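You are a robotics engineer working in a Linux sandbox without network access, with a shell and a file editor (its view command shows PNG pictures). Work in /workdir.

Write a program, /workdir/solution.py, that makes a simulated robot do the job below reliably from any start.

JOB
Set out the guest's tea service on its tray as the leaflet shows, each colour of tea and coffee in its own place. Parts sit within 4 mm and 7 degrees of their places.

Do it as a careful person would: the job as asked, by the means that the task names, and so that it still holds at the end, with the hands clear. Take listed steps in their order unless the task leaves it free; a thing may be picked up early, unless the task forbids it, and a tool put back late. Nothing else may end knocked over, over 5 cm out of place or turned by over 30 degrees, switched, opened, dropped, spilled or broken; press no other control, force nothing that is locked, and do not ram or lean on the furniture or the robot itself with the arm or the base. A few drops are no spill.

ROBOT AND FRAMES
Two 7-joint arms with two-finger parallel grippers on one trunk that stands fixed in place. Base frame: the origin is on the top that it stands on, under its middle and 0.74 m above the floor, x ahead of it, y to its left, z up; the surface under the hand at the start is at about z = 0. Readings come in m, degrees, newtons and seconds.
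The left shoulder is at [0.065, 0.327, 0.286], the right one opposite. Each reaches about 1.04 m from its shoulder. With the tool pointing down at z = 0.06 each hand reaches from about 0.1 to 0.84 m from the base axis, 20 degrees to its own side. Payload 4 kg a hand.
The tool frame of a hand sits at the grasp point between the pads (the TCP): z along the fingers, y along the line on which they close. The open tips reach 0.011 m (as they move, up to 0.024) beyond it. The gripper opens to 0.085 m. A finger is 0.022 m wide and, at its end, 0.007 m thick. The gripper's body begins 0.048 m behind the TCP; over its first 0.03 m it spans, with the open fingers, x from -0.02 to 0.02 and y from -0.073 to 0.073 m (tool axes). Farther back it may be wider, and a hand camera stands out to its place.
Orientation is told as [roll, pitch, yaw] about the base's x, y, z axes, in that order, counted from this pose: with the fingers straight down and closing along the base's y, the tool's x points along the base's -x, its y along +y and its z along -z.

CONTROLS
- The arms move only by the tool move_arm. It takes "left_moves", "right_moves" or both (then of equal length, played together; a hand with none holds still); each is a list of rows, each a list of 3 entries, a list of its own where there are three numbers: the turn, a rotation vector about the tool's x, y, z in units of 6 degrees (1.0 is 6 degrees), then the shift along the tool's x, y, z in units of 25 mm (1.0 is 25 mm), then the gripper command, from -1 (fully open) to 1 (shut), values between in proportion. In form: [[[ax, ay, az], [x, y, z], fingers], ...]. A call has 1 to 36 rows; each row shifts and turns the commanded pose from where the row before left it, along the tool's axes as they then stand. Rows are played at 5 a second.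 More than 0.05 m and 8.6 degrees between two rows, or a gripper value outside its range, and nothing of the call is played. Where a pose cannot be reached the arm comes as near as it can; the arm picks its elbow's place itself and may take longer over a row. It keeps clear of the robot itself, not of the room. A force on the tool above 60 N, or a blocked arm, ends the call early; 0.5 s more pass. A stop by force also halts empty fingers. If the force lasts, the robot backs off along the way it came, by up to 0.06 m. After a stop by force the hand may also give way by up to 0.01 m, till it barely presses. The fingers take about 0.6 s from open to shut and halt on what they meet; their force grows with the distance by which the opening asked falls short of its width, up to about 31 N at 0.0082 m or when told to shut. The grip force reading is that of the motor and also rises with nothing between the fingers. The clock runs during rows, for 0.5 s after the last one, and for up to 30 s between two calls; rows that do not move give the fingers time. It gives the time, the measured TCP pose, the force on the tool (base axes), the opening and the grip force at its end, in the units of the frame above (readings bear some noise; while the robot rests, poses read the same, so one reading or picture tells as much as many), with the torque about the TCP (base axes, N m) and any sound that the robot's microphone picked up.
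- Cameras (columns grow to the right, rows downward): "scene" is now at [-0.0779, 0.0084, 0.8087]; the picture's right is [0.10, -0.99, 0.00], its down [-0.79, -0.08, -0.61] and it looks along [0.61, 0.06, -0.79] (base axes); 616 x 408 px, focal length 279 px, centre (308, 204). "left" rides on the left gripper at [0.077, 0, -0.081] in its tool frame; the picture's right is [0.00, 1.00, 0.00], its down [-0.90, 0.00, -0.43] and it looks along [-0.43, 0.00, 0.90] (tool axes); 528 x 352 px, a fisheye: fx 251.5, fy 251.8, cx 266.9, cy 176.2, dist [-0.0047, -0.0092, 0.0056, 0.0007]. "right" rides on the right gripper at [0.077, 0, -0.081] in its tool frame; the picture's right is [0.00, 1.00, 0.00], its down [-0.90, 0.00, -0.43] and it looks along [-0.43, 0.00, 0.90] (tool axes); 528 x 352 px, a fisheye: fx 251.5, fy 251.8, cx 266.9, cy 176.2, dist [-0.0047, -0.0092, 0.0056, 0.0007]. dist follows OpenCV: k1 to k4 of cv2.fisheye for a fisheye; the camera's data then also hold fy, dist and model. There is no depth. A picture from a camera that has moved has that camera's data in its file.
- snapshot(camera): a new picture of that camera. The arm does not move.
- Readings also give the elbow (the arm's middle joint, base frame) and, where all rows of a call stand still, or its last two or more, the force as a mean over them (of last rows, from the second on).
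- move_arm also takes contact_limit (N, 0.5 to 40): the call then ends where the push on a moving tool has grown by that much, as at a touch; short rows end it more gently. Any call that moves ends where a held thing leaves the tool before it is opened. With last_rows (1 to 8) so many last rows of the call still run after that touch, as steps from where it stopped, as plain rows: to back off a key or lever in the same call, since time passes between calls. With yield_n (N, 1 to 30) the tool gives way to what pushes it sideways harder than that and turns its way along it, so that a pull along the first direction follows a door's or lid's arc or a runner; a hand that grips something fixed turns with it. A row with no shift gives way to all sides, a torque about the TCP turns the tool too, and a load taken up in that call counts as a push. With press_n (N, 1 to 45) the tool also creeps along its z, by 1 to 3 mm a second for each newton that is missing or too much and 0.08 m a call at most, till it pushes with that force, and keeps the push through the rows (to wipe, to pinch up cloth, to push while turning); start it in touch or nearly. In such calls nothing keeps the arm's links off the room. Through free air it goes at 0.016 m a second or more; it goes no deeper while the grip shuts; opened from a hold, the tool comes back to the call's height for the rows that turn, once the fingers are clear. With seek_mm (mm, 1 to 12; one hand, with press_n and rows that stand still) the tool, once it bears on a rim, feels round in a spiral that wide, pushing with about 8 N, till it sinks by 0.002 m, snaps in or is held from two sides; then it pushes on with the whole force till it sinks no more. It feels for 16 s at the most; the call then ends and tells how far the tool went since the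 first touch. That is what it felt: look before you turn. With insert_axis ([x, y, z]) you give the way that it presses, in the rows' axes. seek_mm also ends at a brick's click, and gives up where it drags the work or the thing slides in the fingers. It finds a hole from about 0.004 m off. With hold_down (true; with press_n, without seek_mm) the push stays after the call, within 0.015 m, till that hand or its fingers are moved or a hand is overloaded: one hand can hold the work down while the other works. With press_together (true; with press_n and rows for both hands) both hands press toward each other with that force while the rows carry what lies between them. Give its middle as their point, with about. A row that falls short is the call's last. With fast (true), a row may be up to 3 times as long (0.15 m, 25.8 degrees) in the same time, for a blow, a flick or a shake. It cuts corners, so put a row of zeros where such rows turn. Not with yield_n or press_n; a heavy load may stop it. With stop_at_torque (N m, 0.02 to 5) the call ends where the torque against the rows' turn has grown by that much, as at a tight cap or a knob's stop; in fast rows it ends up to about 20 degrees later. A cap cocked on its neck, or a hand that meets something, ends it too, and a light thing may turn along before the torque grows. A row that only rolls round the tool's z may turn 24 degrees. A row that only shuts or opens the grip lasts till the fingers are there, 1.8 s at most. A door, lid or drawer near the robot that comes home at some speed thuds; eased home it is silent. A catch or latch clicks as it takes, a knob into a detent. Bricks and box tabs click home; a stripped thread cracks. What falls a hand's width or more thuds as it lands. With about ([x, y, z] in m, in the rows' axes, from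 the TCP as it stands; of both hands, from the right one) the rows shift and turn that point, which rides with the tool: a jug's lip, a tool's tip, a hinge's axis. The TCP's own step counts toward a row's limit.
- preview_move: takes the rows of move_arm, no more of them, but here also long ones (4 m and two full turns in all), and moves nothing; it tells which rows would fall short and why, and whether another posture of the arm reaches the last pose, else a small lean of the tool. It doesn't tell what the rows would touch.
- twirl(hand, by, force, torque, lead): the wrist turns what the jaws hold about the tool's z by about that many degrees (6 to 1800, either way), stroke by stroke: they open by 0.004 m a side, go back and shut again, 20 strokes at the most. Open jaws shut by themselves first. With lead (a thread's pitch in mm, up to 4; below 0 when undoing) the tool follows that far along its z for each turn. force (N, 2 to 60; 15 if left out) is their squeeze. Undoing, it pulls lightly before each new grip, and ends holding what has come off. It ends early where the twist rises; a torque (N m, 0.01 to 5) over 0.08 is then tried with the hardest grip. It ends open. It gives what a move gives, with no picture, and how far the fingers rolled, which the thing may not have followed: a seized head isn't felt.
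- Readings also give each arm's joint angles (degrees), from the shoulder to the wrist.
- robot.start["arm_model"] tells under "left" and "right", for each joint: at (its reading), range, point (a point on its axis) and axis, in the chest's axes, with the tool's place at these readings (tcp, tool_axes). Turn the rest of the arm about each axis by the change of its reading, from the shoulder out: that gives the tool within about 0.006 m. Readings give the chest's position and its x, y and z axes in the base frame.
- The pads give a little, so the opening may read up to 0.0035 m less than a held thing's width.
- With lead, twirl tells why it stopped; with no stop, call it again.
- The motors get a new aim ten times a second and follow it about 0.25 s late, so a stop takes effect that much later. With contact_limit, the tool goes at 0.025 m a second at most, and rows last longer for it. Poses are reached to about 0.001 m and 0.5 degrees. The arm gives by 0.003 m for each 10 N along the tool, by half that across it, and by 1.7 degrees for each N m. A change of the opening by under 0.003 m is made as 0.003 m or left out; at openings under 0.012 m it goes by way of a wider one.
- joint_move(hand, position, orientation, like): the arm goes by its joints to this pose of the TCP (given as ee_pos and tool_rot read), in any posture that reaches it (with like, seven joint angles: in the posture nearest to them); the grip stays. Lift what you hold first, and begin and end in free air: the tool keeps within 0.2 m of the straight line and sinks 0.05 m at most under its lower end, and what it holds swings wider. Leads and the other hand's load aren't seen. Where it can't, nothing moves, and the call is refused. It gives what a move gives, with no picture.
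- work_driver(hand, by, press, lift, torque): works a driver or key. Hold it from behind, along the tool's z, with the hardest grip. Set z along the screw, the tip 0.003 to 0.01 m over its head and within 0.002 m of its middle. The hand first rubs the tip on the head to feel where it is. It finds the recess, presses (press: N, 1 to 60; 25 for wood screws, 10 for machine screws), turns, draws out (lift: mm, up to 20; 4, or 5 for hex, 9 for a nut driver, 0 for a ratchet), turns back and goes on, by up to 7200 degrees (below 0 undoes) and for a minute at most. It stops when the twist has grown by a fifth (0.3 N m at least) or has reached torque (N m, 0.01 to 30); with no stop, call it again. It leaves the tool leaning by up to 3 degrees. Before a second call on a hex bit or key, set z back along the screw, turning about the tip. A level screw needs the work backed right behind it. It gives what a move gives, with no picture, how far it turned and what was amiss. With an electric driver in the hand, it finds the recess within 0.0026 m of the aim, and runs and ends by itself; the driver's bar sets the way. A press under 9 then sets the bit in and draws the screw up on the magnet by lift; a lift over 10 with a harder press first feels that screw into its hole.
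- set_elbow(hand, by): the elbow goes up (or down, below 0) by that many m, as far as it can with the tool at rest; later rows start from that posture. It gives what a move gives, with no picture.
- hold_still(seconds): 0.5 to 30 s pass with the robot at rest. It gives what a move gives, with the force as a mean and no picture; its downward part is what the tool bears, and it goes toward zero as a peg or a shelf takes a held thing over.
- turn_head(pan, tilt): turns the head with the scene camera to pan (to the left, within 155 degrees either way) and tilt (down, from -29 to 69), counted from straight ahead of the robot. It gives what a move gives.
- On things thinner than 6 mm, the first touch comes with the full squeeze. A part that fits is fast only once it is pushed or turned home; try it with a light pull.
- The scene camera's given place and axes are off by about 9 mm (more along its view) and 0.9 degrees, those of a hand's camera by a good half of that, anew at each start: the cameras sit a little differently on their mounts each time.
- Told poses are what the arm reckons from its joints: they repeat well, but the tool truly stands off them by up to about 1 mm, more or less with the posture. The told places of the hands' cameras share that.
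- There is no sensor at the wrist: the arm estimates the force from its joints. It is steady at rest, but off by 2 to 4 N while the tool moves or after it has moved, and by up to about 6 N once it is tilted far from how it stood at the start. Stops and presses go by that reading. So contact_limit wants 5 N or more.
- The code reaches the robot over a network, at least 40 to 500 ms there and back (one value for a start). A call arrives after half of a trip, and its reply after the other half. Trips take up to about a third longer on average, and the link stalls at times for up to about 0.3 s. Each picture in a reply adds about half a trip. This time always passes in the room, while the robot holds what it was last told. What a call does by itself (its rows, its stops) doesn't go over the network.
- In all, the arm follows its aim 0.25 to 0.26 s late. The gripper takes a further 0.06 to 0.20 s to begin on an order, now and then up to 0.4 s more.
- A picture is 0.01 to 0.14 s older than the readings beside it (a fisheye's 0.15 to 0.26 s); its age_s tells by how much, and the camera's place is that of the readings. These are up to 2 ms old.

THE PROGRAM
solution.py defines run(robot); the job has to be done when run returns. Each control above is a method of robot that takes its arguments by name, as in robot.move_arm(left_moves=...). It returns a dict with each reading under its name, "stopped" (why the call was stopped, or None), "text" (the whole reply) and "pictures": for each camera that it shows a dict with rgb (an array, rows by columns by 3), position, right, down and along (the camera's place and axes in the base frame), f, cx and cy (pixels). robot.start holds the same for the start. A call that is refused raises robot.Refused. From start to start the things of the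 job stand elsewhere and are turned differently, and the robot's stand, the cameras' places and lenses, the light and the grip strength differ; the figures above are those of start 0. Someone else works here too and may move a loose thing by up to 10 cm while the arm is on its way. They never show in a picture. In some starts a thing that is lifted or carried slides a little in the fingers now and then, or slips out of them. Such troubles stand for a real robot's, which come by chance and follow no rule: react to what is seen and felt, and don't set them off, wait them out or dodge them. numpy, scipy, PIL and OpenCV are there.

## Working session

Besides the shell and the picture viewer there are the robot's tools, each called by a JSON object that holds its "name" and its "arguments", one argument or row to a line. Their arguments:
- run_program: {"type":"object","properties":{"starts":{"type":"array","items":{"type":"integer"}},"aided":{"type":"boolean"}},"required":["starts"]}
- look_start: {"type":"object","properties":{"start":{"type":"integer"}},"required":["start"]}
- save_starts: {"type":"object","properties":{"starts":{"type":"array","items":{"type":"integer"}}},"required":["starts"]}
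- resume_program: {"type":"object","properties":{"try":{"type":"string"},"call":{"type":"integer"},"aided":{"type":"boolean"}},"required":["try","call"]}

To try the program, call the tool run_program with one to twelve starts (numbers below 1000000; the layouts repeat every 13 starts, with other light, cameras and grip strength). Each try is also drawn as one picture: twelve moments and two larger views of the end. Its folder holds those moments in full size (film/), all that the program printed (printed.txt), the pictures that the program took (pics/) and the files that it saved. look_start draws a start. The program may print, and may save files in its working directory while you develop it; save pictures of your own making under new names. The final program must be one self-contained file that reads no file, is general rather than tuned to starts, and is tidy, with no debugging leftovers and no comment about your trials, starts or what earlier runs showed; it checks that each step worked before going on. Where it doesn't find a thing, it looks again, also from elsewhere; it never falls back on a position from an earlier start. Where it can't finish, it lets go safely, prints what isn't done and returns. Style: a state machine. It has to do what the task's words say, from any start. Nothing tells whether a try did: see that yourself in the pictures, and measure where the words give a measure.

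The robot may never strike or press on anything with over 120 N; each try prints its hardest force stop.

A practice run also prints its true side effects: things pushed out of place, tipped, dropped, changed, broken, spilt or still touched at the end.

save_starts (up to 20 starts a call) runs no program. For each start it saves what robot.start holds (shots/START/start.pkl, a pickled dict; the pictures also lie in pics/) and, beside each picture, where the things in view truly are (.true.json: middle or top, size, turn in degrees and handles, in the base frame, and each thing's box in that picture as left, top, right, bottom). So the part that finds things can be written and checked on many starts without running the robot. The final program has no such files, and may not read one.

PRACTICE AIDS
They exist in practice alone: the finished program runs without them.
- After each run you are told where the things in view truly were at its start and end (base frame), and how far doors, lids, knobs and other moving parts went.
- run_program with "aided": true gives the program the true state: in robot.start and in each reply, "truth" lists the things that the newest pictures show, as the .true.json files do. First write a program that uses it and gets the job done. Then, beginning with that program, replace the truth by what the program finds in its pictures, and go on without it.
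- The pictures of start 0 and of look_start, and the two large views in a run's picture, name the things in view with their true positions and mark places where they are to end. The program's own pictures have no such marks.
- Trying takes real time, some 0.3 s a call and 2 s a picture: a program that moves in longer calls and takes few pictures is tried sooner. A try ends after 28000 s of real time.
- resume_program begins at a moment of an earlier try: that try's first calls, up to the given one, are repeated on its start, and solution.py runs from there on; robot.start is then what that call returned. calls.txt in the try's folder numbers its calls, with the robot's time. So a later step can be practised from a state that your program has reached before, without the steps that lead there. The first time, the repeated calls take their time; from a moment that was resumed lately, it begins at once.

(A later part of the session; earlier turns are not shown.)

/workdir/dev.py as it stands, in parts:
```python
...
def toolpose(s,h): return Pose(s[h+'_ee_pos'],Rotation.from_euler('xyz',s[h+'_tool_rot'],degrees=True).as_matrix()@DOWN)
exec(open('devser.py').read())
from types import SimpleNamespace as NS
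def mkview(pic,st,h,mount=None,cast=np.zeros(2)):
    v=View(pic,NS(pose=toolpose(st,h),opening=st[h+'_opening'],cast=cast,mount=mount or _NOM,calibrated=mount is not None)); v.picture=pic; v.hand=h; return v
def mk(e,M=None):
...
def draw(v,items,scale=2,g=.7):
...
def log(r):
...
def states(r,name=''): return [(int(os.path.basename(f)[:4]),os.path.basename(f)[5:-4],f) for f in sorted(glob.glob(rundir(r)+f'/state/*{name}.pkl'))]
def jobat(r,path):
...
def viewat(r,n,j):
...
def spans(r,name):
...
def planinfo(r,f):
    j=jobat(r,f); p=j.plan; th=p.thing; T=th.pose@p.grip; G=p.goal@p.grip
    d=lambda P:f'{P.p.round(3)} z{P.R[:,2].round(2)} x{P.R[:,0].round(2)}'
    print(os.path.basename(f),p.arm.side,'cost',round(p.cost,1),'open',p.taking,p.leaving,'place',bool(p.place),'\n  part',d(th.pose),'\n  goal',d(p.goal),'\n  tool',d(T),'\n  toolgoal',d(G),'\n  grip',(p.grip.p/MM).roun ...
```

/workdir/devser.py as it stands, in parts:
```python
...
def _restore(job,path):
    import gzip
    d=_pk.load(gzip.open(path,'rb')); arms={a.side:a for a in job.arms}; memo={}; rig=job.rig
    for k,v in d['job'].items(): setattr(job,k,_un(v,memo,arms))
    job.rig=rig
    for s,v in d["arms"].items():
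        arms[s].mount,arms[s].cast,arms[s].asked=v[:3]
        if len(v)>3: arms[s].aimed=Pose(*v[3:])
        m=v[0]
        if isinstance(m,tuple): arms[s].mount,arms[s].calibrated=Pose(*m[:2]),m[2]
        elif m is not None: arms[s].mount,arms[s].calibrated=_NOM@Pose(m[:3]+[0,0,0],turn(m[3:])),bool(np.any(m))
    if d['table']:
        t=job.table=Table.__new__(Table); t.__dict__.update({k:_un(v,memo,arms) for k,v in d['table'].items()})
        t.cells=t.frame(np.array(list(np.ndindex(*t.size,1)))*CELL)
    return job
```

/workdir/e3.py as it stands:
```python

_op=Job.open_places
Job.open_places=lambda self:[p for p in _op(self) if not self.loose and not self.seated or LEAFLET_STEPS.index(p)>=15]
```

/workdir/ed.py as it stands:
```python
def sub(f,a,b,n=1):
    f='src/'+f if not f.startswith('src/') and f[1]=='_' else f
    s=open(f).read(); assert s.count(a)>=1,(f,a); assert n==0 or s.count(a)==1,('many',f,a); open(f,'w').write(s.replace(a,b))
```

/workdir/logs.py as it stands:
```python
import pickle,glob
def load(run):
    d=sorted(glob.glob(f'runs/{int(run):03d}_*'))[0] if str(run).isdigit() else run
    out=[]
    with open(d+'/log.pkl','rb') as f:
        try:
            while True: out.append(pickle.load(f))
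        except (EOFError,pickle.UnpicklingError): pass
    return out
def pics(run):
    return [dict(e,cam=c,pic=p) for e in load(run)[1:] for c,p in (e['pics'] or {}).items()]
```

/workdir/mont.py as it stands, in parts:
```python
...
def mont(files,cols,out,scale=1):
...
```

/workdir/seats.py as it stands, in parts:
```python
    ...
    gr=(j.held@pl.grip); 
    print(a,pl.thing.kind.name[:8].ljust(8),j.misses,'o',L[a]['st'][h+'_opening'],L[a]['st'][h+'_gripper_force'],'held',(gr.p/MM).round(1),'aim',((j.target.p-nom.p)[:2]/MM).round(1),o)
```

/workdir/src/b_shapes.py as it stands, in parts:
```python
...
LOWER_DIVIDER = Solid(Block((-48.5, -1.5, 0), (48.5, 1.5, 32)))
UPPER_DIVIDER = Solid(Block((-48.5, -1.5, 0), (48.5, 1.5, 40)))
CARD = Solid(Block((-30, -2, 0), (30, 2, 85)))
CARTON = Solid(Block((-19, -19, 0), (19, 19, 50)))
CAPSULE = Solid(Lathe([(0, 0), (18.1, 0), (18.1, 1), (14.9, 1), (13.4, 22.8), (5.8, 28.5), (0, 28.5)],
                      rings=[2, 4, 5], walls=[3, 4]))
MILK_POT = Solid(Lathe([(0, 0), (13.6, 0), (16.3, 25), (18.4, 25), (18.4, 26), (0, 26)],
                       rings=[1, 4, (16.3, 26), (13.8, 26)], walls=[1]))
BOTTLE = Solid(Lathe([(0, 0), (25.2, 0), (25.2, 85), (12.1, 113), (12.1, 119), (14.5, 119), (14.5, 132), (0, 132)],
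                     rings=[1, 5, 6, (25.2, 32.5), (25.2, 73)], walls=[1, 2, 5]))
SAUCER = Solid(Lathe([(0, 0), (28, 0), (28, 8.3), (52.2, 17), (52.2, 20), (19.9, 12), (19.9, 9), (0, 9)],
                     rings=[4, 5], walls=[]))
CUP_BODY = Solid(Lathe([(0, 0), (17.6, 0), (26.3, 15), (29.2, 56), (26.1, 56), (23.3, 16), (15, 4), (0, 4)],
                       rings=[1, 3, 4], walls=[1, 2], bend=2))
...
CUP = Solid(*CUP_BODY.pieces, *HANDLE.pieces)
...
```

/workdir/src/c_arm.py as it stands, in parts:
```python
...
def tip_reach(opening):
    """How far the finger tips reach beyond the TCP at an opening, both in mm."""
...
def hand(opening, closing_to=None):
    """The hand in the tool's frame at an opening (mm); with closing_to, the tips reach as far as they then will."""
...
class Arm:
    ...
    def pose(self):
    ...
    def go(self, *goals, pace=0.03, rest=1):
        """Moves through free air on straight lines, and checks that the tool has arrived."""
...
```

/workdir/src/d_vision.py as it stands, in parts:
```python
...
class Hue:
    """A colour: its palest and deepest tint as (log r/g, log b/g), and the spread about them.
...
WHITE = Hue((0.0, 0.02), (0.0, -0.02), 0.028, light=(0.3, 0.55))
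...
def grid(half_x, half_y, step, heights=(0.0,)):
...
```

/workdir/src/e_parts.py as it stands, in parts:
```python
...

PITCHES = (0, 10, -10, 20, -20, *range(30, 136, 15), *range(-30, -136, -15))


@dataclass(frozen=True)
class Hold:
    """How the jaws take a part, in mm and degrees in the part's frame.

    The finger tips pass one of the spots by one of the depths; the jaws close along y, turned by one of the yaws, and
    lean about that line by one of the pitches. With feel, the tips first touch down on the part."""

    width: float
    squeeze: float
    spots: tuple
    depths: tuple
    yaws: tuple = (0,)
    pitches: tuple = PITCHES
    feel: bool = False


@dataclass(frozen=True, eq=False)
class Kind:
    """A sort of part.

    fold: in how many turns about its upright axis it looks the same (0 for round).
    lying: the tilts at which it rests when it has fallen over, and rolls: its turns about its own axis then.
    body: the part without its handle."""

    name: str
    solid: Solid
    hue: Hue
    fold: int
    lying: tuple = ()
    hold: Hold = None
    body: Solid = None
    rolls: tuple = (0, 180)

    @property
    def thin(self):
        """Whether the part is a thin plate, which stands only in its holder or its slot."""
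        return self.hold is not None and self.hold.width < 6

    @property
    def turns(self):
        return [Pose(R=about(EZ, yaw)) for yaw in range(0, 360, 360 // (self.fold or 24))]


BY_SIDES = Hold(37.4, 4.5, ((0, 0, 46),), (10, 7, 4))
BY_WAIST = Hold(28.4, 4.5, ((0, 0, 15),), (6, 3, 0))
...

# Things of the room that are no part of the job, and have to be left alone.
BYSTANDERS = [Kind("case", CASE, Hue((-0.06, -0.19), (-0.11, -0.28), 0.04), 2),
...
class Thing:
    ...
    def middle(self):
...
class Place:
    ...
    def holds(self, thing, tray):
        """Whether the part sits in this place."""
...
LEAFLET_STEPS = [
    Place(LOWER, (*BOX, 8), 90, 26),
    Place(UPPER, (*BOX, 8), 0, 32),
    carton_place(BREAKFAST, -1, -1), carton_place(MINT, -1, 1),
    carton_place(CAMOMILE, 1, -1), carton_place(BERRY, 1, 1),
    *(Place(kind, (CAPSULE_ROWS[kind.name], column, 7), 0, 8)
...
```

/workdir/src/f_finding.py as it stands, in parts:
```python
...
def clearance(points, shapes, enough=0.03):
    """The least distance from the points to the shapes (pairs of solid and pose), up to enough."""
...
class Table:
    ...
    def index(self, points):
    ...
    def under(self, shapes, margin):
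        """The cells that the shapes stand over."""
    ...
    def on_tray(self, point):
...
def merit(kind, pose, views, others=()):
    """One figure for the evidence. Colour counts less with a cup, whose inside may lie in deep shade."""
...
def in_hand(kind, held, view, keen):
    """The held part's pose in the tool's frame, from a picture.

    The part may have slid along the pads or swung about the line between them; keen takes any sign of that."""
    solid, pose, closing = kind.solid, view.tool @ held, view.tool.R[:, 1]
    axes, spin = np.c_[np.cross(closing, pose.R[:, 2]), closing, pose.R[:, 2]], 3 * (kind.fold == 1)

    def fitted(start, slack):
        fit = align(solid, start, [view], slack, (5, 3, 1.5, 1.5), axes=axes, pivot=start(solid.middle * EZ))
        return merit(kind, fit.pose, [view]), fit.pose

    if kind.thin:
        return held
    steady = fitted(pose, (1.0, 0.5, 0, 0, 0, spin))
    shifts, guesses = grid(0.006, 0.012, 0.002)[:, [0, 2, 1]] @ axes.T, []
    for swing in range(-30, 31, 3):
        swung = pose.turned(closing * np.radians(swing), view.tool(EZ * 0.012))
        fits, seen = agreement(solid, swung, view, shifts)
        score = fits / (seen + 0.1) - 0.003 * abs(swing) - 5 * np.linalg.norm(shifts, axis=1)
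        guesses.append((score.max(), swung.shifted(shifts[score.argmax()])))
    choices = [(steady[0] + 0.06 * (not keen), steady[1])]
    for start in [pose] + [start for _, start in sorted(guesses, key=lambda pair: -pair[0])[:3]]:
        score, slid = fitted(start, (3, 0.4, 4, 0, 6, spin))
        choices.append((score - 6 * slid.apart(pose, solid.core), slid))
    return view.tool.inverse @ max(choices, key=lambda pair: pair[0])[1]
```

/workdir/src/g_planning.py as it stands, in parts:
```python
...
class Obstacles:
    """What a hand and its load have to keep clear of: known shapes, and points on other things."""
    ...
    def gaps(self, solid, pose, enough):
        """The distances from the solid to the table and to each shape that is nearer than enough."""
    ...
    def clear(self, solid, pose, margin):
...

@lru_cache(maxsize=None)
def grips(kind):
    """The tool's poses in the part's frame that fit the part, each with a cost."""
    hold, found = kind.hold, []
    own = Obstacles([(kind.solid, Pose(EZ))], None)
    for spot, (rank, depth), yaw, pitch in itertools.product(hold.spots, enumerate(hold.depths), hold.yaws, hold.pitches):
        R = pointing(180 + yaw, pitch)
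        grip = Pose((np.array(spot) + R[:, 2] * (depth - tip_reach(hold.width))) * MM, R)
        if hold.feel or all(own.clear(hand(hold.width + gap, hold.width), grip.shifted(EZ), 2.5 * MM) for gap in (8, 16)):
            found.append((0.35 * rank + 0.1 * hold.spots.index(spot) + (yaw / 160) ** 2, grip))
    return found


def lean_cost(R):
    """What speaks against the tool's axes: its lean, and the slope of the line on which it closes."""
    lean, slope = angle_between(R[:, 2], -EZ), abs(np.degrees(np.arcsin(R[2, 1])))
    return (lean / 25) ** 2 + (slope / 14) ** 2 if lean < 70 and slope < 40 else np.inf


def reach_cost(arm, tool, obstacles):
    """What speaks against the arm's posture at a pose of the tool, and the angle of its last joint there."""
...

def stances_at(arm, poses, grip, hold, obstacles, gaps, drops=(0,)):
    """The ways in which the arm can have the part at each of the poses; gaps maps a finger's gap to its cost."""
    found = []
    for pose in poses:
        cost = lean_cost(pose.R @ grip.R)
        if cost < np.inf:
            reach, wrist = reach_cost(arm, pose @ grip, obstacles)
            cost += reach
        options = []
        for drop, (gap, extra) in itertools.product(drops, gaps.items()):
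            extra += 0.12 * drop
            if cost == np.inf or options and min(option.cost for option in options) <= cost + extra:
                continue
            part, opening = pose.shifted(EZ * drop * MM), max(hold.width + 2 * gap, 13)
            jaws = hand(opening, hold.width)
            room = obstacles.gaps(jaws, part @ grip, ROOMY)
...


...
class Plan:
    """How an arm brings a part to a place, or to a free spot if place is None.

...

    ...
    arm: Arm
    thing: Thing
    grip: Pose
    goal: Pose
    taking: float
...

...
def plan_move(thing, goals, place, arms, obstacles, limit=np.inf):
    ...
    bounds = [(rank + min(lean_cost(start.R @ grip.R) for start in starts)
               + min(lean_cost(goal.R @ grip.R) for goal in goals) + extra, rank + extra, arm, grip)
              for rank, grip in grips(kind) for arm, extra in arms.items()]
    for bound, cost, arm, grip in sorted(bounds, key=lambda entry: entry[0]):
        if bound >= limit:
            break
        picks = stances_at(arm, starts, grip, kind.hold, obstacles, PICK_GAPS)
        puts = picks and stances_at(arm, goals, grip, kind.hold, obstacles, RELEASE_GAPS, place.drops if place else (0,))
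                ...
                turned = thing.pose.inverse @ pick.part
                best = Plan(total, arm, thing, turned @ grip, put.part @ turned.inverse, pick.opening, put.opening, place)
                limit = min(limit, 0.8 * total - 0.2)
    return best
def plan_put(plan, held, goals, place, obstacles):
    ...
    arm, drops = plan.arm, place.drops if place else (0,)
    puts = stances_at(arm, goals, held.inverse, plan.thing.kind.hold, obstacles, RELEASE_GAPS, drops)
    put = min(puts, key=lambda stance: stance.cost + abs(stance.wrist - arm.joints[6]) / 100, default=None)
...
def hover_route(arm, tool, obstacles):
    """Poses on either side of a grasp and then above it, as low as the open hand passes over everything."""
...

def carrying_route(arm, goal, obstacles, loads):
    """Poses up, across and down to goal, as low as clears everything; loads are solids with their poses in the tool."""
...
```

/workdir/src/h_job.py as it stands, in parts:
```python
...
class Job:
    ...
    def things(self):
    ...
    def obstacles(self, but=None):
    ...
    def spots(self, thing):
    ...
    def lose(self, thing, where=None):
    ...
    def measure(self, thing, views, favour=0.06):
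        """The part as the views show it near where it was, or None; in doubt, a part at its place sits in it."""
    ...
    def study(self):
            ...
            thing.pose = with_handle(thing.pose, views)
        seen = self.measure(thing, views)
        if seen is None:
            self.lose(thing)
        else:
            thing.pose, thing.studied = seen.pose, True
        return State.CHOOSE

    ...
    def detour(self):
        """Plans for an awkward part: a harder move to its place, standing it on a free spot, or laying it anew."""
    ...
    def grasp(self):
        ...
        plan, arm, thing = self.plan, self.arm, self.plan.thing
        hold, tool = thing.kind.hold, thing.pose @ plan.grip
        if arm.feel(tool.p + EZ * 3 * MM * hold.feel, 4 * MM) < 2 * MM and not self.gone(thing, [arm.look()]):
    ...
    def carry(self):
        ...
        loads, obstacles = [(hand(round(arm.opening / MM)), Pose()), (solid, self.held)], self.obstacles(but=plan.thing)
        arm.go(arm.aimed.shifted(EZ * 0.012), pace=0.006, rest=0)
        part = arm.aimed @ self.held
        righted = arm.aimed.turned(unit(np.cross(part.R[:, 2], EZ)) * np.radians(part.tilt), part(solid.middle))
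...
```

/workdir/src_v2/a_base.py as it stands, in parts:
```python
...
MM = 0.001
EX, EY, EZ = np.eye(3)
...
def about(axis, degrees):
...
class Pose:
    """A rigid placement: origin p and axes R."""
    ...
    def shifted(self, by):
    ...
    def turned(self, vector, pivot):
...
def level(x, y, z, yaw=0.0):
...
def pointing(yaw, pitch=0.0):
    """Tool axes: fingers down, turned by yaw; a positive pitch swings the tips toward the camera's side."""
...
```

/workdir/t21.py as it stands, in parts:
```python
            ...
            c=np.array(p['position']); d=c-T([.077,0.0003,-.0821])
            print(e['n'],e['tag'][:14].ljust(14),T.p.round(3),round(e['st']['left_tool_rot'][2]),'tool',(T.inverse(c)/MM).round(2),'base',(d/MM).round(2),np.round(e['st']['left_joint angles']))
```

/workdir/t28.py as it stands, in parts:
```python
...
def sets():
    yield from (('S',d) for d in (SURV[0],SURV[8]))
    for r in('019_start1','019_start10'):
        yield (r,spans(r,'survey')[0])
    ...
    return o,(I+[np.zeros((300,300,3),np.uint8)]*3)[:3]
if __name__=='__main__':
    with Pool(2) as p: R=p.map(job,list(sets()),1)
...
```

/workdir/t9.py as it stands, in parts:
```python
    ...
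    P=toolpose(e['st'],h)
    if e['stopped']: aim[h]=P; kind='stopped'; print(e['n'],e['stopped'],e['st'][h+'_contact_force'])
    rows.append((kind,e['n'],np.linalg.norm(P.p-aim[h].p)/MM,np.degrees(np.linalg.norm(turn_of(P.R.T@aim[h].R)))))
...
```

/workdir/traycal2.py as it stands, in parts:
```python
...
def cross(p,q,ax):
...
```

```bash
cd /workdir && grep -n "hold\b" src/*.py | grep -v "^src/e_parts" ; python - <<'E'
from ed import sub
import re
sub('e_parts.py','''    The finger tips pass one of the spots by one of the depths; the jaws close along y, turned by one of the yaws, and
    lean about that line by one of the pitches. With feel, the tips first touch down on the part."""
''','''    The finger tips pass one of the spots by one of the depths and to one of the sides. The jaws close along y (along z
    if endwise), turned by one of the yaws, and lean about that line by one of the pitches. With feel, the tips first
    touch down."""
''')
sub('e_parts.py','''    pitches: tuple = PITCHES
''','''    pitches: tuple = PITCHES
    sides: tuple = (0,)
    endwise: bool = False
''')
sub('e_parts.py','    hold: Hold = None\n','    holds: tuple = ()\n')
sub('e_parts.py','return self.hold is not None and self.hold.width < 6','return any(hold.width < 6 for hold in self.holds)')
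s=open('src/e_parts.py').read()
a=s.index('BY_SIDES = '); b=s.index('# Things of the room')
s=s[:a]+'''BY_SIDES = (Hold(37.4, 4.5, ((0, 0, 46),), (10, 7, 4)),)
BY_WAIST = (Hold(28.4, 4.5, ((0, 0, 15),), (6, 3, 0)),)

LOWER = Kind("lower divider", LOWER_DIVIDER, Hue((0.14, -0.28), (0.2, -0.6), 0.06), 2, (90,),
             (Hold(3, 3, ((0, 0, 24),), (8,)),))
UPPER = Kind("upper divider", UPPER_DIVIDER, Hue((0.3, 0.06), (0.7, 0.02), 0.07), 2, (90,),
             (Hold(3, 3, ((20, 0, 30), (-20, 0, 30)), (10,)),))
BREAKFAST = Kind("breakfast tea", CARTON, Hue((0.65, -0.06), (1.1, -0.08), 0.08), 4, (90,), BY_SIDES)
MINT = Kind("mint tea", CARTON, Hue((-0.35, -0.29), (-0.6, -0.5), 0.07), 4, (90,), BY_SIDES)
CAMOMILE = Kind("camomile tea", CARTON, Hue((0.13, -0.72), (0.17, -1.15), 0.07), 4, (90,), BY_SIDES)
BERRY = Kind("berry tea", CARTON, Hue((0.23, 0.4), (0.42, 0.7), 0.07), 4, (90,), BY_SIDES)
MILK = Kind("milk pot", MILK_POT, Hue((0.0, 0.0), (-0.05, 0.09), 0.035), 0, (79, 180),
            (Hold(36.4, 4.0, ((0, 0, 25.5),), (13, 9, 6)),))
TEAL = Kind("teal capsule", CAPSULE, Hue((-0.7, 0.03), (-2.6, 0.1), 0.14), 0, (102,), BY_WAIST)
GOLD = Kind("gold capsule", CAPSULE, Hue((0.12, -0.42), (0.25, -1.1), 0.09), 0, (102,), BY_WAIST)
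WELCOME = Kind("welcome card", CARD, Hue((0.0, -0.04), (0.025, -0.085), 0.022), 2, (90,),
               (Hold(4, 4, ((0, 0, 72),), (12,)),))
WATER = Kind("water bottle", BOTTLE, Hue((-0.22, 0.17), (-0.36, 0.25), 0.03), 0, (90,),
             (Hold(29, 12, ((0, 0, 125.5),), (11,)),))
PLATE = Kind("saucer", SAUCER, WHITE, 0, (),
             (Hold(34, 9, ((0, 34.5, 12), (0, -34.5, 12)), (2,), pitches=(0,), feel=True),))
COFFEE_CUP = Kind("cup", CUP, WHITE, 1, (86,),
                  (Hold(56, 9, ((0, 0, 48), (0, 0, 36)), (16, 8, 4), yaws=ALL_ROUND),
                   Hold(56, 9, ((0, 0, 28),), (8,), (0, 180), ALL_ROUND, sides=(17, -17), endwise=True)),
                  CUP_BODY, (50, -50))

'''+s[b:]
s=s.replace("*range(-30, -136, -15))\n","*range(-30, -136, -15))\nALL_ROUND = tuple(range(-180, 180, 15))\n")
open('src/e_parts.py','w').write(s)
s=open('src/g_planning.py').read()
a=s.index('@lru_cache(maxsize=None)\ndef grips'); b=s.index('def lean_cost')
s=s[:a]+'''@lru_cache(maxsize=None)
def grips(kind):
    """The ways to hold the part: each a cost, a hold, and the tool's pose in the part's frame."""
    own, found = Obstacles([(kind.solid, Pose(EZ))], None), []
    for hold in kind.holds:
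        for spot, depth, side, yaw, pitch in itertools.product(hold.spots, hold.depths, hold.sides, hold.yaws, hold.pitches):
            R = about(EX, 90 * hold.endwise) @ pointing(180 + yaw, pitch)
            grip = Pose((np.array(spot) + R @ [side, 0, depth - tip_reach(hold.width)]) * MM, R)
            if hold.feel or all(own.clear(hand(hold.width + gap, hold.width), grip.shifted(EZ), 2.5 * MM) for gap in (8, 16)):
                cost = 1.5 * kind.holds.index(hold) + 0.35 * hold.depths.index(depth) + 0.1 * hold.spots.index(spot)
                found.append((cost + (yaw / 160) ** 2 * (not hold.endwise), hold, grip))
    return found


'''+s[b:]
open('src/g_planning.py','w').write(s)
sub('g_planning.py','''    thing: Thing
    grip: Pose''','''    thing: Thing
    hold: Hold
    grip: Pose''')
sub('g_planning.py','''rank + extra, arm, grip)
              for rank, grip in grips(kind) for arm, extra in arms.items()]
    for bound, cost, arm, grip in''','''rank + extra, arm, hold, grip)
              for rank, hold, grip in grips(kind) for arm, extra in arms.items()]
    for bound, cost, arm, hold, grip in''')
sub('g_planning.py','grip, kind.hold, obstacles','grip, hold, obstacles',0)
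sub('g_planning.py','''                best = Plan(total, arm, thing, turned @ grip, put.part @ turned.inverse, pick.opening, put.opening, place)
''','''                best = Plan(total, arm, thing, hold, turned @ grip, put.part @ turned.inverse,
                            pick.opening, put.opening, place)
''')
sub('g_planning.py','plan.thing.kind.hold','plan.hold')
sub('h_job.py','hold, tool = thing.kind.hold,','hold, tool = plan.hold,')
sub('f_finding.py','''    axes, spin = np.c_[np.cross(closing, pose.R[:, 2]), closing, pose.R[:, 2]], 3 * (kind.fold == 1)
''','''    endwise = abs(closing @ pose.R[:, 2]) > 0.7
    upright = view.tool.R[:, 2] if endwise else pose.R[:, 2]
    axes, spin = np.c_[np.cross(closing, upright), closing, upright], 3 * (kind.fold == 1 and not endwise)
''')
sub('devser.py','''    job.rig=rig
''','''    job.rig=rig
    if job.plan and not hasattr(job.plan,'hold'): job.plan.hold=job.plan.thing.kind.holds[0]
''')
E
cat > t29.py <<'E'
from dev import *
def pl(j):
    p=j.plan; th=p.thing; T=th.pose@p.grip; G=p.goal@p.grip
    d=lambda P:f'{P.p.round(3)} z{P.R[:,2].round(2)} x{P.R[:,0].round(2)} y{P.R[:,1].round(2)}'
    ob=j.obstacles(but=th)
    print(p.arm.side,'cost',round(p.cost,1),'open',p.taking,p.leaving,'endwise',p.hold.endwise,'\n  part',d(th.pose),'\n  goal',d(p.goal),'\n  tool',d(T),'\n  toolgoal',d(G),'\n  grip',(p.grip.p/MM).round(),'gaps',(ob.gaps(hand(p.taking,p.hold.width),T,.02)/MM).round(1),(ob.gaps(hand(p.leaving,p.hold.width),G,.02)/MM).round(1),[h.p.round(3) for h in hover_route(p.arm,T,j.obstacles())])
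if __name__=='__main__':
  for r,n in(('019_start10',113),('019_start1',138),('019_start1',170)):
    j=jobat(r,[s for s in states(r,'detour') if s[0]==n][0][2]); 
    c=j.table.clutter; j.table.clutter=c[~j.table.under([t.shape for t in j.things()]+[(CUP,level(.68,-.079,0))]*(r[-2:]=='t1'),.02)[j.table.index(c)]]
    j.open_places=lambda:[LEAFLET_STEPS[-1]]
    t0=time.time(); print(j.detour(),round(time.time()-t0),len(j.table.clutter)); pl(j)
E
python t29.py
```

```text
src/g_planning.py:45:    hold, found = kind.hold, []
src/g_planning.py:47:    for spot, (rank, depth), yaw, pitch in itertools.product(hold.spots, enumerate(hold.depths), hold.yaws, hold.pitches):
src/g_planning.py:49:        grip = Pose((np.array(spot) + R[:, 2] * (depth - tip_reach(hold.width))) * MM, R)
src/g_planning.py:50:        if hold.feel or all(own.clear(hand(hold.width + gap, hold.width), grip.shifted(EZ), 2.5 * MM) for gap in (8, 16)):
src/g_planning.py:51:            found.append((0.35 * rank + 0.1 * hold.spots.index(spot) + (yaw / 160) ** 2, grip))
src/g_planning.py:84:def stances_at(arm, poses, grip, hold, obstacles, gaps, drops=(0,)):
src/g_planning.py:97:            part, opening = pose.shifted(EZ * drop * MM), max(hold.width + 2 * gap, 13)
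src/g_planning.py:98:            jaws = hand(opening, hold.width)
src/g_planning.py:147:        picks = stances_at(arm, starts, grip, kind.hold, obstacles, PICK_GAPS)
src/g_planning.py:148:        puts = picks and stances_at(arm, goals, grip, kind.hold, obstacles, RELEASE_GAPS, place.drops if place else (0,))
src/g_planning.py:161:    puts = stances_at(arm, goals, held.inverse, plan.thing.kind.hold, obstacles, RELEASE_GAPS, drops)
src/h_job.py:361:        hold, tool = thing.kind.hold, thing.pose @ plan.grip
src/h_job.py:362:        if arm.feel(tool.p + EZ * 3 * MM * hold.feel, 4 * MM) < 2 * MM and not self.gone(thing, [arm.look()]):
src/h_job.py:363:            if hold.feel:
src/h_job.py:367:            if arm.close_on(hold.width * MM, hold.squeeze * MM):
State.APPROACH 5 3513
left cost 9.9 open 70 66 endwise True 
  part [0.716 0.043 0.028] z[ 0.48 -0.87  0.09] x[-0.55 -0.38 -0.75] y[ 0.68  0.31 -0.66] 
  goal [0.687 0.113 0.034] z[-0.86 -0.5   0.07] x[-0.42  0.64 -0.64] y[ 0.28 -0.58 -0.76] 
  tool [0.74  0.026 0.046] z[ 0.32  0.08 -0.94] x[0.82 0.48 0.32] y[ 0.48 -0.87  0.09] 
  toolgoal [0.671 0.087 0.05 ] z[ 0.03 -0.18 -0.98] x[ 0.5  -0.85  0.17] y[-0.86 -0.5   0.07] 
  grip [-20.  -1.  28.] gaps [20.  12.5 20.  20. ] [20.  16.8 20.  20.  20.  20. ] [array([0.707, 0.058, 0.091]), array([ 0.745, -0.012,  0.091]), array([0.738, 0.03 , 0.091])]
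State.APPROACH 4 3807
right cost 16.2 open 66 66 endwise False 
  part [ 0.687 -0.051  0.023] z[-0.51 -0.85  0.08] x[ 0.85 -0.52 -0.09] y[0.12 0.02 0.99] 
  goal [0.56  0.023 0.034] z[-0.86 -0.5   0.07] x[ 0.34 -0.69 -0.64] y[ 0.37 -0.53  0.76] 
  tool [ 0.664 -0.077  0.04 ] z[ 0.32 -0.28 -0.91] x[ 0.51  0.85 -0.08] y[ 0.8  -0.44  0.42] 
  toolgoal [0.531 0.003 0.052] z[-0.15  0.12 -0.98] x[ 0.86  0.5  -0.07] y[ 0.48 -0.86 -0.17] 
  grip [-8. 13. 36.] gaps [ 4.7  4.5 20.   0.7] [20.  15.8 20. ] [array([ 0.617, -0.047,  0.095]), array([ 0.681, -0.082,  0.095]), array([ 0.642, -0.065,  0.095])]
State.APPROACH 3 3807
left cost 7.4 open 70 66 endwise False 
  part [0.537 0.019 0.036] z[-0.87 -0.5   0.  ] x[ 0.33 -0.58 -0.74] y[ 0.37 -0.64  0.67] 
  goal [0.506 0.003 0.009] z[ 0. -0.  1.] x[1. 0. 0.] y[ 0.  1. -0.] 
  tool [ 0.493 -0.006  0.039] z[ 0.59  0.39 -0.71] x[-0.63 -0.32 -0.7 ] y[-0.5   0.86  0.05] 
  toolgoal [0.504 0.005 0.059] z[ 0.5  -0.5  -0.71] x[ 0.5  -0.5   0.71] y[-0.71 -0.71 -0.  ] 
  grip [-2.  2. 50.] gaps [14.9  5.9  2.8] [20.  20.  20.   9.2 20.  20. ] [array([ 0.487, -0.058,  0.104]), array([0.447, 0.011, 0.104]), array([ 0.495, -0.01 ,  0.104])]
```

```bash
cd /workdir && python - <<'E'
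from ed import sub
sub('e_parts.py','((0, 0, 48), (0, 0, 36)), (16, 8, 4)','((0, 0, 48), (0, 0, 36), (0, 0, 26)), (16, 8, 4)')
sub('g_planning.py','''def carrying_route(''','''def roomiest(tool, obstacles, loads):
    """The tool's pose shifted a little sideways, away from what its loads brush against."""
    def crowded(shift):
        gaps = np.concatenate([obstacles.gaps(solid, tool.shifted(shift) @ held, 8 * MM) for solid, held in loads])
        return (8 * MM - gaps).sum() + 0.2 * np.linalg.norm(shift)

    return tool.shifted(min(grid(8 * MM, 8 * MM, 4 * MM), key=crowded))


def carrying_route(''')
sub('h_job.py','''        arm.go(arm.aimed.shifted(EZ * 0.012), pace=0.006, rest=0)
''','''        lifted = arm.aimed.shifted(EZ * 0.012)
        guided = plan.thing.kind.thin or self.table.on_tray(lifted.p)
        arm.go(lifted if guided else roomiest(lifted, obstacles, loads), pace=0.006, rest=0)
''')
E
python t29.py
```

```text
State.APPROACH 8 3513
left cost 9.9 open 70 66 endwise True 
  part [0.716 0.043 0.028] z[ 0.48 -0.87  0.09] x[-0.55 -0.38 -0.75] y[ 0.68  0.31 -0.66] 
  goal [0.687 0.113 0.034] z[-0.86 -0.5   0.07] x[-0.42  0.64 -0.64] y[ 0.28 -0.58 -0.76] 
  tool [0.74  0.026 0.046] z[ 0.32  0.08 -0.94] x[0.82 0.48 0.32] y[ 0.48 -0.87  0.09] 
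  toolgoal [0.671 0.087 0.05 ] z[ 0.03 -0.18 -0.98] x[ 0.5  -0.85  0.17] y[-0.86 -0.5   0.07] 
  grip [-20.  -1.  28.] gaps [20.  12.5 20.  20. ] [20.  16.8 20.  20.  20.  20. ] [array([0.707, 0.058, 0.091]), array([ 0.745, -0.012,  0.091]), array([0.738, 0.03 , 0.091])]
State.APPROACH 6 3807
right cost 16.2 open 66 66 endwise False 
  part [ 0.687 -0.051  0.023] z[-0.51 -0.85  0.08] x[ 0.85 -0.52 -0.09] y[0.12 0.02 0.99] 
  goal [0.56  0.023 0.034] z[-0.86 -0.5   0.07] x[ 0.34 -0.69 -0.64] y[ 0.37 -0.53  0.76] 
  tool [ 0.664 -0.077  0.04 ] z[ 0.32 -0.28 -0.91] x[ 0.51  0.85 -0.08] y[ 0.8  -0.44  0.42] 
  toolgoal [0.531 0.003 0.052] z[-0.15  0.12 -0.98] x[ 0.86  0.5  -0.07] y[ 0.48 -0.86 -0.17] 
  grip [-8. 13. 36.] gaps [ 4.7  4.5 20.   0.7] [20.  15.8 20. ] [array([ 0.617, -0.047,  0.095]), array([ 0.681, -0.082,  0.095]), array([ 0.642, -0.065,  0.095])]
State.APPROACH 5 3807
left cost 7.4 open 70 66 endwise False 
  part [0.537 0.019 0.036] z[-0.87 -0.5   0.  ] x[ 0.33 -0.58 -0.74] y[ 0.37 -0.64  0.67] 
  goal [0.506 0.003 0.009] z[ 0. -0.  1.] x[1. 0. 0.] y[ 0.  1. -0.] 
  tool [ 0.493 -0.006  0.039] z[ 0.59  0.39 -0.71] x[-0.63 -0.32 -0.7 ] y[-0.5   0.86  0.05] 
  toolgoal [0.504 0.005 0.059] z[ 0.5  -0.5  -0.71] x[ 0.5  -0.5   0.71] y[-0.71 -0.71 -0.  ] 
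  grip [-2.  2. 50.] gaps [14.9  5.9  2.8] [20.  20.  20.   9.2 20.  20. ] [array([ 0.487, -0.058,  0.104]), array([0.447, 0.011, 0.104]), array([ 0.495, -0.01 ,  0.104])]
```

```bash
cd /workdir && python - <<'E'
from dev import *
r,n='019_start1',138
j=jobat(r,[s for s in states(r,'detour') if s[0]==n][0][2]); th=j.subject
c=j.table.clutter; j.table.clutter=c[~j.table.under([t.shape for t in j.things()]+[(CUP,level(.68,-.079,0))],.02)[j.table.index(c)]]
j.bystanders[1].pose=j.tray@level(.162,-.504,0,95)
ob=j.obstacles(but=th); R=[]
for cost,hold,g in grips(th.kind):
    T=th.pose@g; lc=lean_cost(T.R)
    if lc<14:
        for gap in(7,5,3):
            G=ob.gaps(hand(hold.width+2*gap,hold.width),T,.02)
            if G.min()>1.5*MM: R.append((round(G.min()/MM,1),round(cost+lc,1),gap,hold.endwise,(g.p/MM).round().tolist(),T.R[:,2].round(2).tolist(),T.R[:,1].round(2).tolist(),[round(float(reach_cost(a,T,ob)[0]),1) for a in j.arms])); break
for x in sorted(R,key=lambda x:x[1]-x[0])[:16]: print(x)
print(len(R), 'cup to others',(ob.gaps(*th.shape,.02)/MM).round(1))
E
```

```text
(np.float64(2.8), np.float64(5.0), 7, False, [-8.0, 13.0, 36.0], [0.32, -0.28, -0.91], [-0.8, 0.44, -0.42], [inf, 0.0])
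(np.float64(2.8), np.float64(5.5), 7, False, [-8.0, 13.0, 36.0], [0.32, -0.28, -0.91], [0.8, -0.44, 0.42], [0.0, 0.0])
(np.float64(1.9), np.float64(4.7), 3, False, [-6.0, 10.0, 36.0], [0.32, -0.28, -0.91], [-0.8, 0.44, -0.42], [inf, 0.0])
(np.float64(1.9), np.float64(5.1), 3, False, [-6.0, 10.0, 36.0], [0.32, -0.28, -0.91], [0.8, -0.44, 0.42], [0.0, 0.0])
(np.float64(2.3), np.float64(5.6), 5, False, [-7.0, 13.0, 32.0], [0.18, -0.49, -0.85], [-0.8, 0.44, -0.42], [inf, 0.1])
(np.float64(2.3), np.float64(6.0), 5, False, [-7.0, 13.0, 32.0], [0.18, -0.49, -0.85], [0.8, -0.44, 0.42], [0.0, 0.0])
6 cup to others [-2.   0.4 10.5  0.6]
```

```bash
cd /workdir && python - <<'E'
from ed import sub
sub('h_job.py','''        seen = self.measure(thing, views)
        if seen is None:
            self.lose(thing)
        else:
            thing.pose, thing.studied = seen.pose, True
''','''        for other in self.loose + self.bystanders:
            if other is not thing and clearance(thing.middle[None], [other.shape], 0.08) < 0.08:
                other.pose = (self.measure(other, views) or other).pose
        seen = self.measure(thing, views)
        if seen is None:
            self.lose(thing)
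        else:
            thing.pose, thing.studied = seen.pose, True
''')
E
./dev.sh e3.py e4.py; ls runs | tail -3
```

```text
built
018_start20
019_start1
019_start10
```

{"name": "resume_program", "arguments": {
  "try": "019_start10",
  "call": 102
}}

```text
start 10: the program ran to its end; ended at 675 s after 174 calls; force stops 0; side effects: none; picture: runs/020_start10/film.png
truly, at the start (base frame, m): tea tray middle [0.53, 0.465, 0.017], turned 90.0 degrees; saucer middle [0.448, 0.115, 0.019], turned 90.0 degrees; coffee cup middle [0.725, 0.016, 0.022], turned -148.0 degrees; small water bottle middle [0.307, 0.194, 0.066], turned 48.0 degrees; saucer middle [0.574, 0.115, 0.019], turned 90.0 degrees; coffee cup middle [0.699, 0.225, 0.037], turned -143.0 degrees; small water bottle middle [0.51, 0.237, 0.075], turned 90.0 degrees; welcome card middle [0.59, 0.232, 0.052], turned 90.0 degrees; lower divider middle [0.42, 0.723, 0.025], turned 90.0 degrees; upper divider middle [0.48, 0.723, 0.029], turned 90.0 degrees; breakfast tea carton middle [0.533, 0.749, 0.034], turned 95.0 degrees; mint tea carton middle [0.467, 0.866, 0.034], turned -53.0 degrees; camomile tea carton middle [0.548, 0.691, 0.034], turned 90.0 degrees; berry tea carton middle [0.548, 0.835, 0.034], turned 90.0 degrees; coffee capsule middle [0.677, 0.702, 0.023], turned 160.0 degrees; coffee capsule middle [0.613, 0.763, 0.023], turned 90.0 degrees
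truly, at the end (base frame, m): tea tray middle [0.53, 0.465, 0.017], turned 90.0 degrees; saucer middle [0.596, 0.357, 0.017], turned 120.0 degrees; coffee cup middle [0.596, 0.476, 0.044], turned 90.0 degrees; small water bottle middle [0.307, 0.194, 0.066], turned 48.0 degrees; saucer middle [0.596, 0.467, 0.017], turned 117.0 degrees; coffee cup middle [0.596, 0.367, 0.044], turned 91.0 degrees; small water bottle middle [0.51, 0.237, 0.075], turned 90.0 degrees; welcome card middle [0.59, 0.232, 0.052], turned 90.0 degrees; lower divider middle [0.42, 0.723, 0.025], turned 90.0 degrees; upper divider middle [0.48, 0.723, 0.029], turned 90.0 degrees; breakfast tea carton middle [0.533, 0.749, 0.034], turned 95.0 degrees; mint tea carton middle [0.467, 0.866, 0.034], turned -53.0 degrees; camomile tea carton middle [0.548, 0.691, 0.034], turned 90.0 degrees; berry tea carton middle [0.548, 0.835, 0.034], turned 90.0 degrees; coffee capsule middle [0.677, 0.702, 0.023], turned 160.0 degrees; coffee capsule middle [0.613, 0.763, 0.023], turned 90.0 degrees
seat: the cup does not go in
real s 428 cpu 34 calls 174 clock 675.0
```

```bash
cd /workdir && cat runs/020_start10/trace.txt | cut -c1-150
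```

```text
0-7 t280 cpu1 study -> CHOOSE 
7-7 t280 cpu0 choose -> DETOUR 
7-7 t280 cpu10 detour -> APPROACH 
7-14 t301 cpu0 approach -> GRASP 
14-17 t307 cpu0 grasp -> CARRY 
17-19 t316 cpu0 carry -> AIM 
19-20 t316 cpu0 aim -> SEAT 
20-22 t324 cpu0 seat -> RELEASE 
22-26 t330 cpu0 release -> VERIFY 
26-27 t330 cpu0 verify -> CHOOSE 
27-27 t330 cpu0 choose -> STUDY 
27-38 t357 cpu1 study -> CHOOSE 
38-38 t357 cpu0 choose -> DETOUR 
38-38 t357 cpu6 detour -> APPROACH 
38-45 t377 cpu0 approach -> GRASP 
45-48 t383 cpu0 grasp -> CARRY 
48-51 t394 cpu0 carry -> AIM 
51-52 t394 cpu0 aim -> CARRY 
52-54 t398 cpu0 carry -> AIM 
54-55 t398 cpu0 aim -> SEAT 
55-58 t406 cpu0 seat -> AIM 
58-59 t406 cpu0 aim -> SEAT 
59-62 t414 cpu0 seat -> AIM 
62-63 t414 cpu0 aim -> SEAT 
63-66 t422 cpu0 seat -> AIM 
66-67 t422 cpu0 aim -> SEAT 
67-70 t430 cpu0 seat -> AIM 
70-71 t430 cpu0 aim -> SEAT 
71-74 t437 cpu0 seat -> AIM 
74-75 t437 cpu0 aim -> SEAT 
75-78 t445 cpu0 seat -> AIM 
78-79 t445 cpu0 aim -> SEAT 
79-82 t453 cpu0 seat -> AIM 
82-83 t453 cpu0 aim -> SEAT 
83-86 t461 cpu0 seat -> AIM 
86-87 t461 cpu0 aim -> SEAT 
87-90 t469 cpu0 seat -> AIM 
90-91 t469 cpu0 aim -> SEAT 
91-94 t476 cpu0 seat -> TROUBLE the cup does not go in 
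94-94 t476 cpu0 recover -> CARRY 
94-97 t487 cpu0 carry -> AIM 
97-98 t487 cpu0 aim -> CARRY 
98-100 t492 cpu0 carry -> AIM 
100-101 t492 cpu0 aim -> SEAT 
101-103 t500 cpu0 seat -> RELEASE 
103-107 t506 cpu0 release -> VERIFY 
107-108 t506 cpu0 verify -> CHOOSE 
108-108 t506 cpu0 choose -> STUDY 
108-119 t540 cpu1 study -> CHOOSE 
119-119 t540 cpu0 choose -> DETOUR 
119-119 t540 cpu5 detour -> APPROACH 
119-126 t559 cpu0 approach -> GRASP 
126-129 t564 cpu0 grasp -> CARRY 
129-132 t575 cpu0 carry -> AIM 
132-133 t575 cpu0 aim -> CARRY 
133-136 t582 cpu0 carry -> AIM 
136-137 t582 cpu0 aim -> SEAT 
137-139 t589 cpu0 seat -> RELEASE 
139-143 t595 cpu0 release -> VERIFY 
143-144 t595 cpu0 verify -> CHOOSE 
144-144 t595 cpu0 choose -> APPROACH cup left cost 0.3 at [0.5   0.107 0.037] tilt 0 lean 0,0 
144-152 t612 cpu0 approach -> GRASP 
152-155 t617 cpu0 grasp -> CARRY 
155-158 t631 cpu0 carry -> AIM 
158-159 t631 cpu0 aim -> SEAT 
159-161 t637 cpu0 seat -> RELEASE 
161-165 t644 cpu0 release -> VERIFY 
165-166 t644 cpu0 verify -> CHOOSE 
166-166 t644 cpu0 choose -> CHOOSE 
166-166 t644 cpu0 choose -> INSPECT 
166-173 t671 cpu1 inspect -> FINISH 
173-174 t675 cpu0 finish -> DONE 
```

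View /workdir/runs/020_start10/film.png

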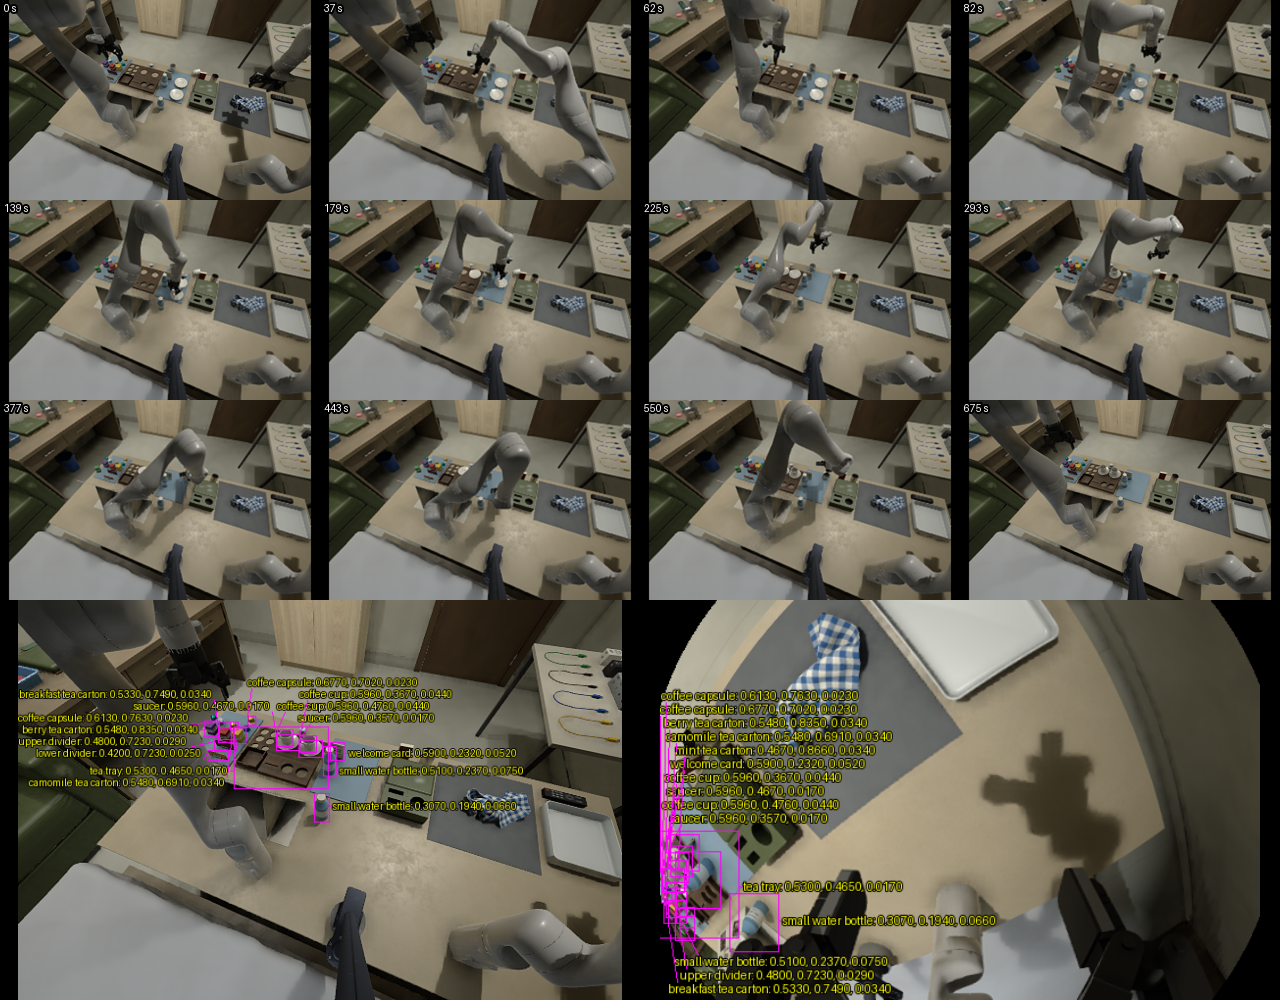

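```bash
cd /workdir && python - <<'E'
from dev import *
r='020_start10'
I=[]
for a,b,f,l in spans(r,'aim'):
    if a in(19,51,54,58,62,97,100,132,136):
        j0=jobat(r,f); f1=[s for s in states(r) if s[0]==b][0][2]; j1=jobat(r,f1); v=viewat(r,b,j0)
        d=lambda P:f'{(P.p/MM).round(1)} z{P.R[:,2].round(2)}'
        e=log(r)[b]['st']; s=j0.arm.side
        print(a,'open',e[s+'_opening'],e[s+'_gripper_force'],'held',d(j0.held),'->',d(j1.held),'world',d(v.tool@j1.held),'m',round(merit(COFFEE_CUP,v.tool@j0.held,[v]),2),round(merit(COFFEE_CUP,v.tool@j1.held,[v]),2))
        im=draw(v,[(CUP,v.tool@j1.held)],1.2); cv2.putText(im,str(b),(5,20),0,.7,(0,0,255),2); I.append(im)
mont(I,3,'v/a.png')
for a,b,f,l in spans(r,'seat')[1:4]:
    j=jobat(r,f); s=j.arm.side; e=log(r)[a+2]; print(a,((toolpose(e['st'],s).p-j.target.p)/MM).round(1),e['st'][s+'_contact_force'],e['st'][s+'_joint angles'],j.target.R[:,2].round(2),j.target.R[:,0].round(2),j.target.p.round(3))
E
```

```text
19 open 0.0564 35.7 held [-17.2 -28.   11.8] z[ 0.  1. -0.] -> [-17.3 -27.9  11.8] z[0. 1. 0.] world [686.9 113.1  56.7] z[-0.86 -0.5   0.07] m 0.67 0.67
51 open 0.0556 39.3 held [20.5  0.  31. ] z[-0.71 -0.   -0.71] -> [20.3  0.1 27.9] z[-0.77 -0.   -0.64] world [491.4 110.7  33.6] z[0.08 0.03 1.  ] m 0.14 0.51
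54 open 0.0556 39.4 held [20.3  0.1 27.9] z[-0.77 -0.   -0.64] -> [20.3  0.2 27.9] z[-0.77 -0.   -0.64] world [493.3 111.6  31. ] z[ 0. -0.  1.] m 0.46 0.47
58 open 0.0556 39.8 held [20.3  0.2 27.9] z[-0.77 -0.   -0.64] -> [20.7  0.2 27.8] z[-0.77 -0.   -0.63] world [493.5 111.6  30.5] z[ 0.01 -0.    1.  ] m 0.49 0.48
62 open 0.0556 39.7 held [20.7  0.2 27.8] z[-0.77 -0.   -0.63] -> [20.7  0.3 27.8] z[-0.77 -0.   -0.63] world [493.1 110.8  31.2] z[-0.  0.  1.] m 0.45 0.44
97 open 0.0556 39.4 held [19.1  1.5 29.1] z[-0.77 -0.   -0.64] -> [18.6  1.4 28.1] z[-0.72 -0.   -0.69] world [687.  111.9  53.6] z[-0.88 -0.48  0.02] m 0.4 0.49
100 open 0.0556 39.4 held [18.6  1.4 28.1] z[-0.72 -0.   -0.69] -> [19.1  1.3 27.5] z[-0.73 -0.   -0.68] world [688.4 112.9  53.8] z[-0.87 -0.49 -0.07] m 0.38 0.47
132 open 0.0575 40.4 held [18.1  0.  30.3] z[-0.71 -0.   -0.71] -> [ 8.6  2.2 37.6] z[-0.27 -0.04 -0.96] world [503.9 116.3  32.3] z[-0.46 -0.17  0.87] m 0.39 0.7
136 open 0.0575 40.5 held [ 8.6  2.2 37.6] z[-0.27 -0.04 -0.96] -> [ 8.5  2.5 37.7] z[-0.27 -0.04 -0.96] world [492.8 110.8  30.6] z[0. 0. 1.] m 0.73 0.74
55 [0.6 0.7 7.2] [-1.5, -0.8, 1.0] [59.4, 49.0, 5.9, 126.1, 105.8, 44.2, 5.1] [ 0.74  0.2  -0.64] [-0.62 -0.17 -0.77] [0.485 0.109 0.042]
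59 [-0.2 -0.   7. ] [-1.4, 0.0, 2.0] [59.4, 49.4, 5.5, 126.4, 106.5, 45.2, 3.6] [ 0.75  0.2  -0.63] [-0.61 -0.17 -0.77] [0.485 0.109 0.043]
63 [-0.1  0.2  6.9] [-0.8, -0.7, 1.6] [59.0, 49.3, 5.2, 126.3, 106.6, 45.4, 3.8] [ 0.75  0.2  -0.63] [-0.61 -0.17 -0.77] [0.487 0.109 0.043]
```

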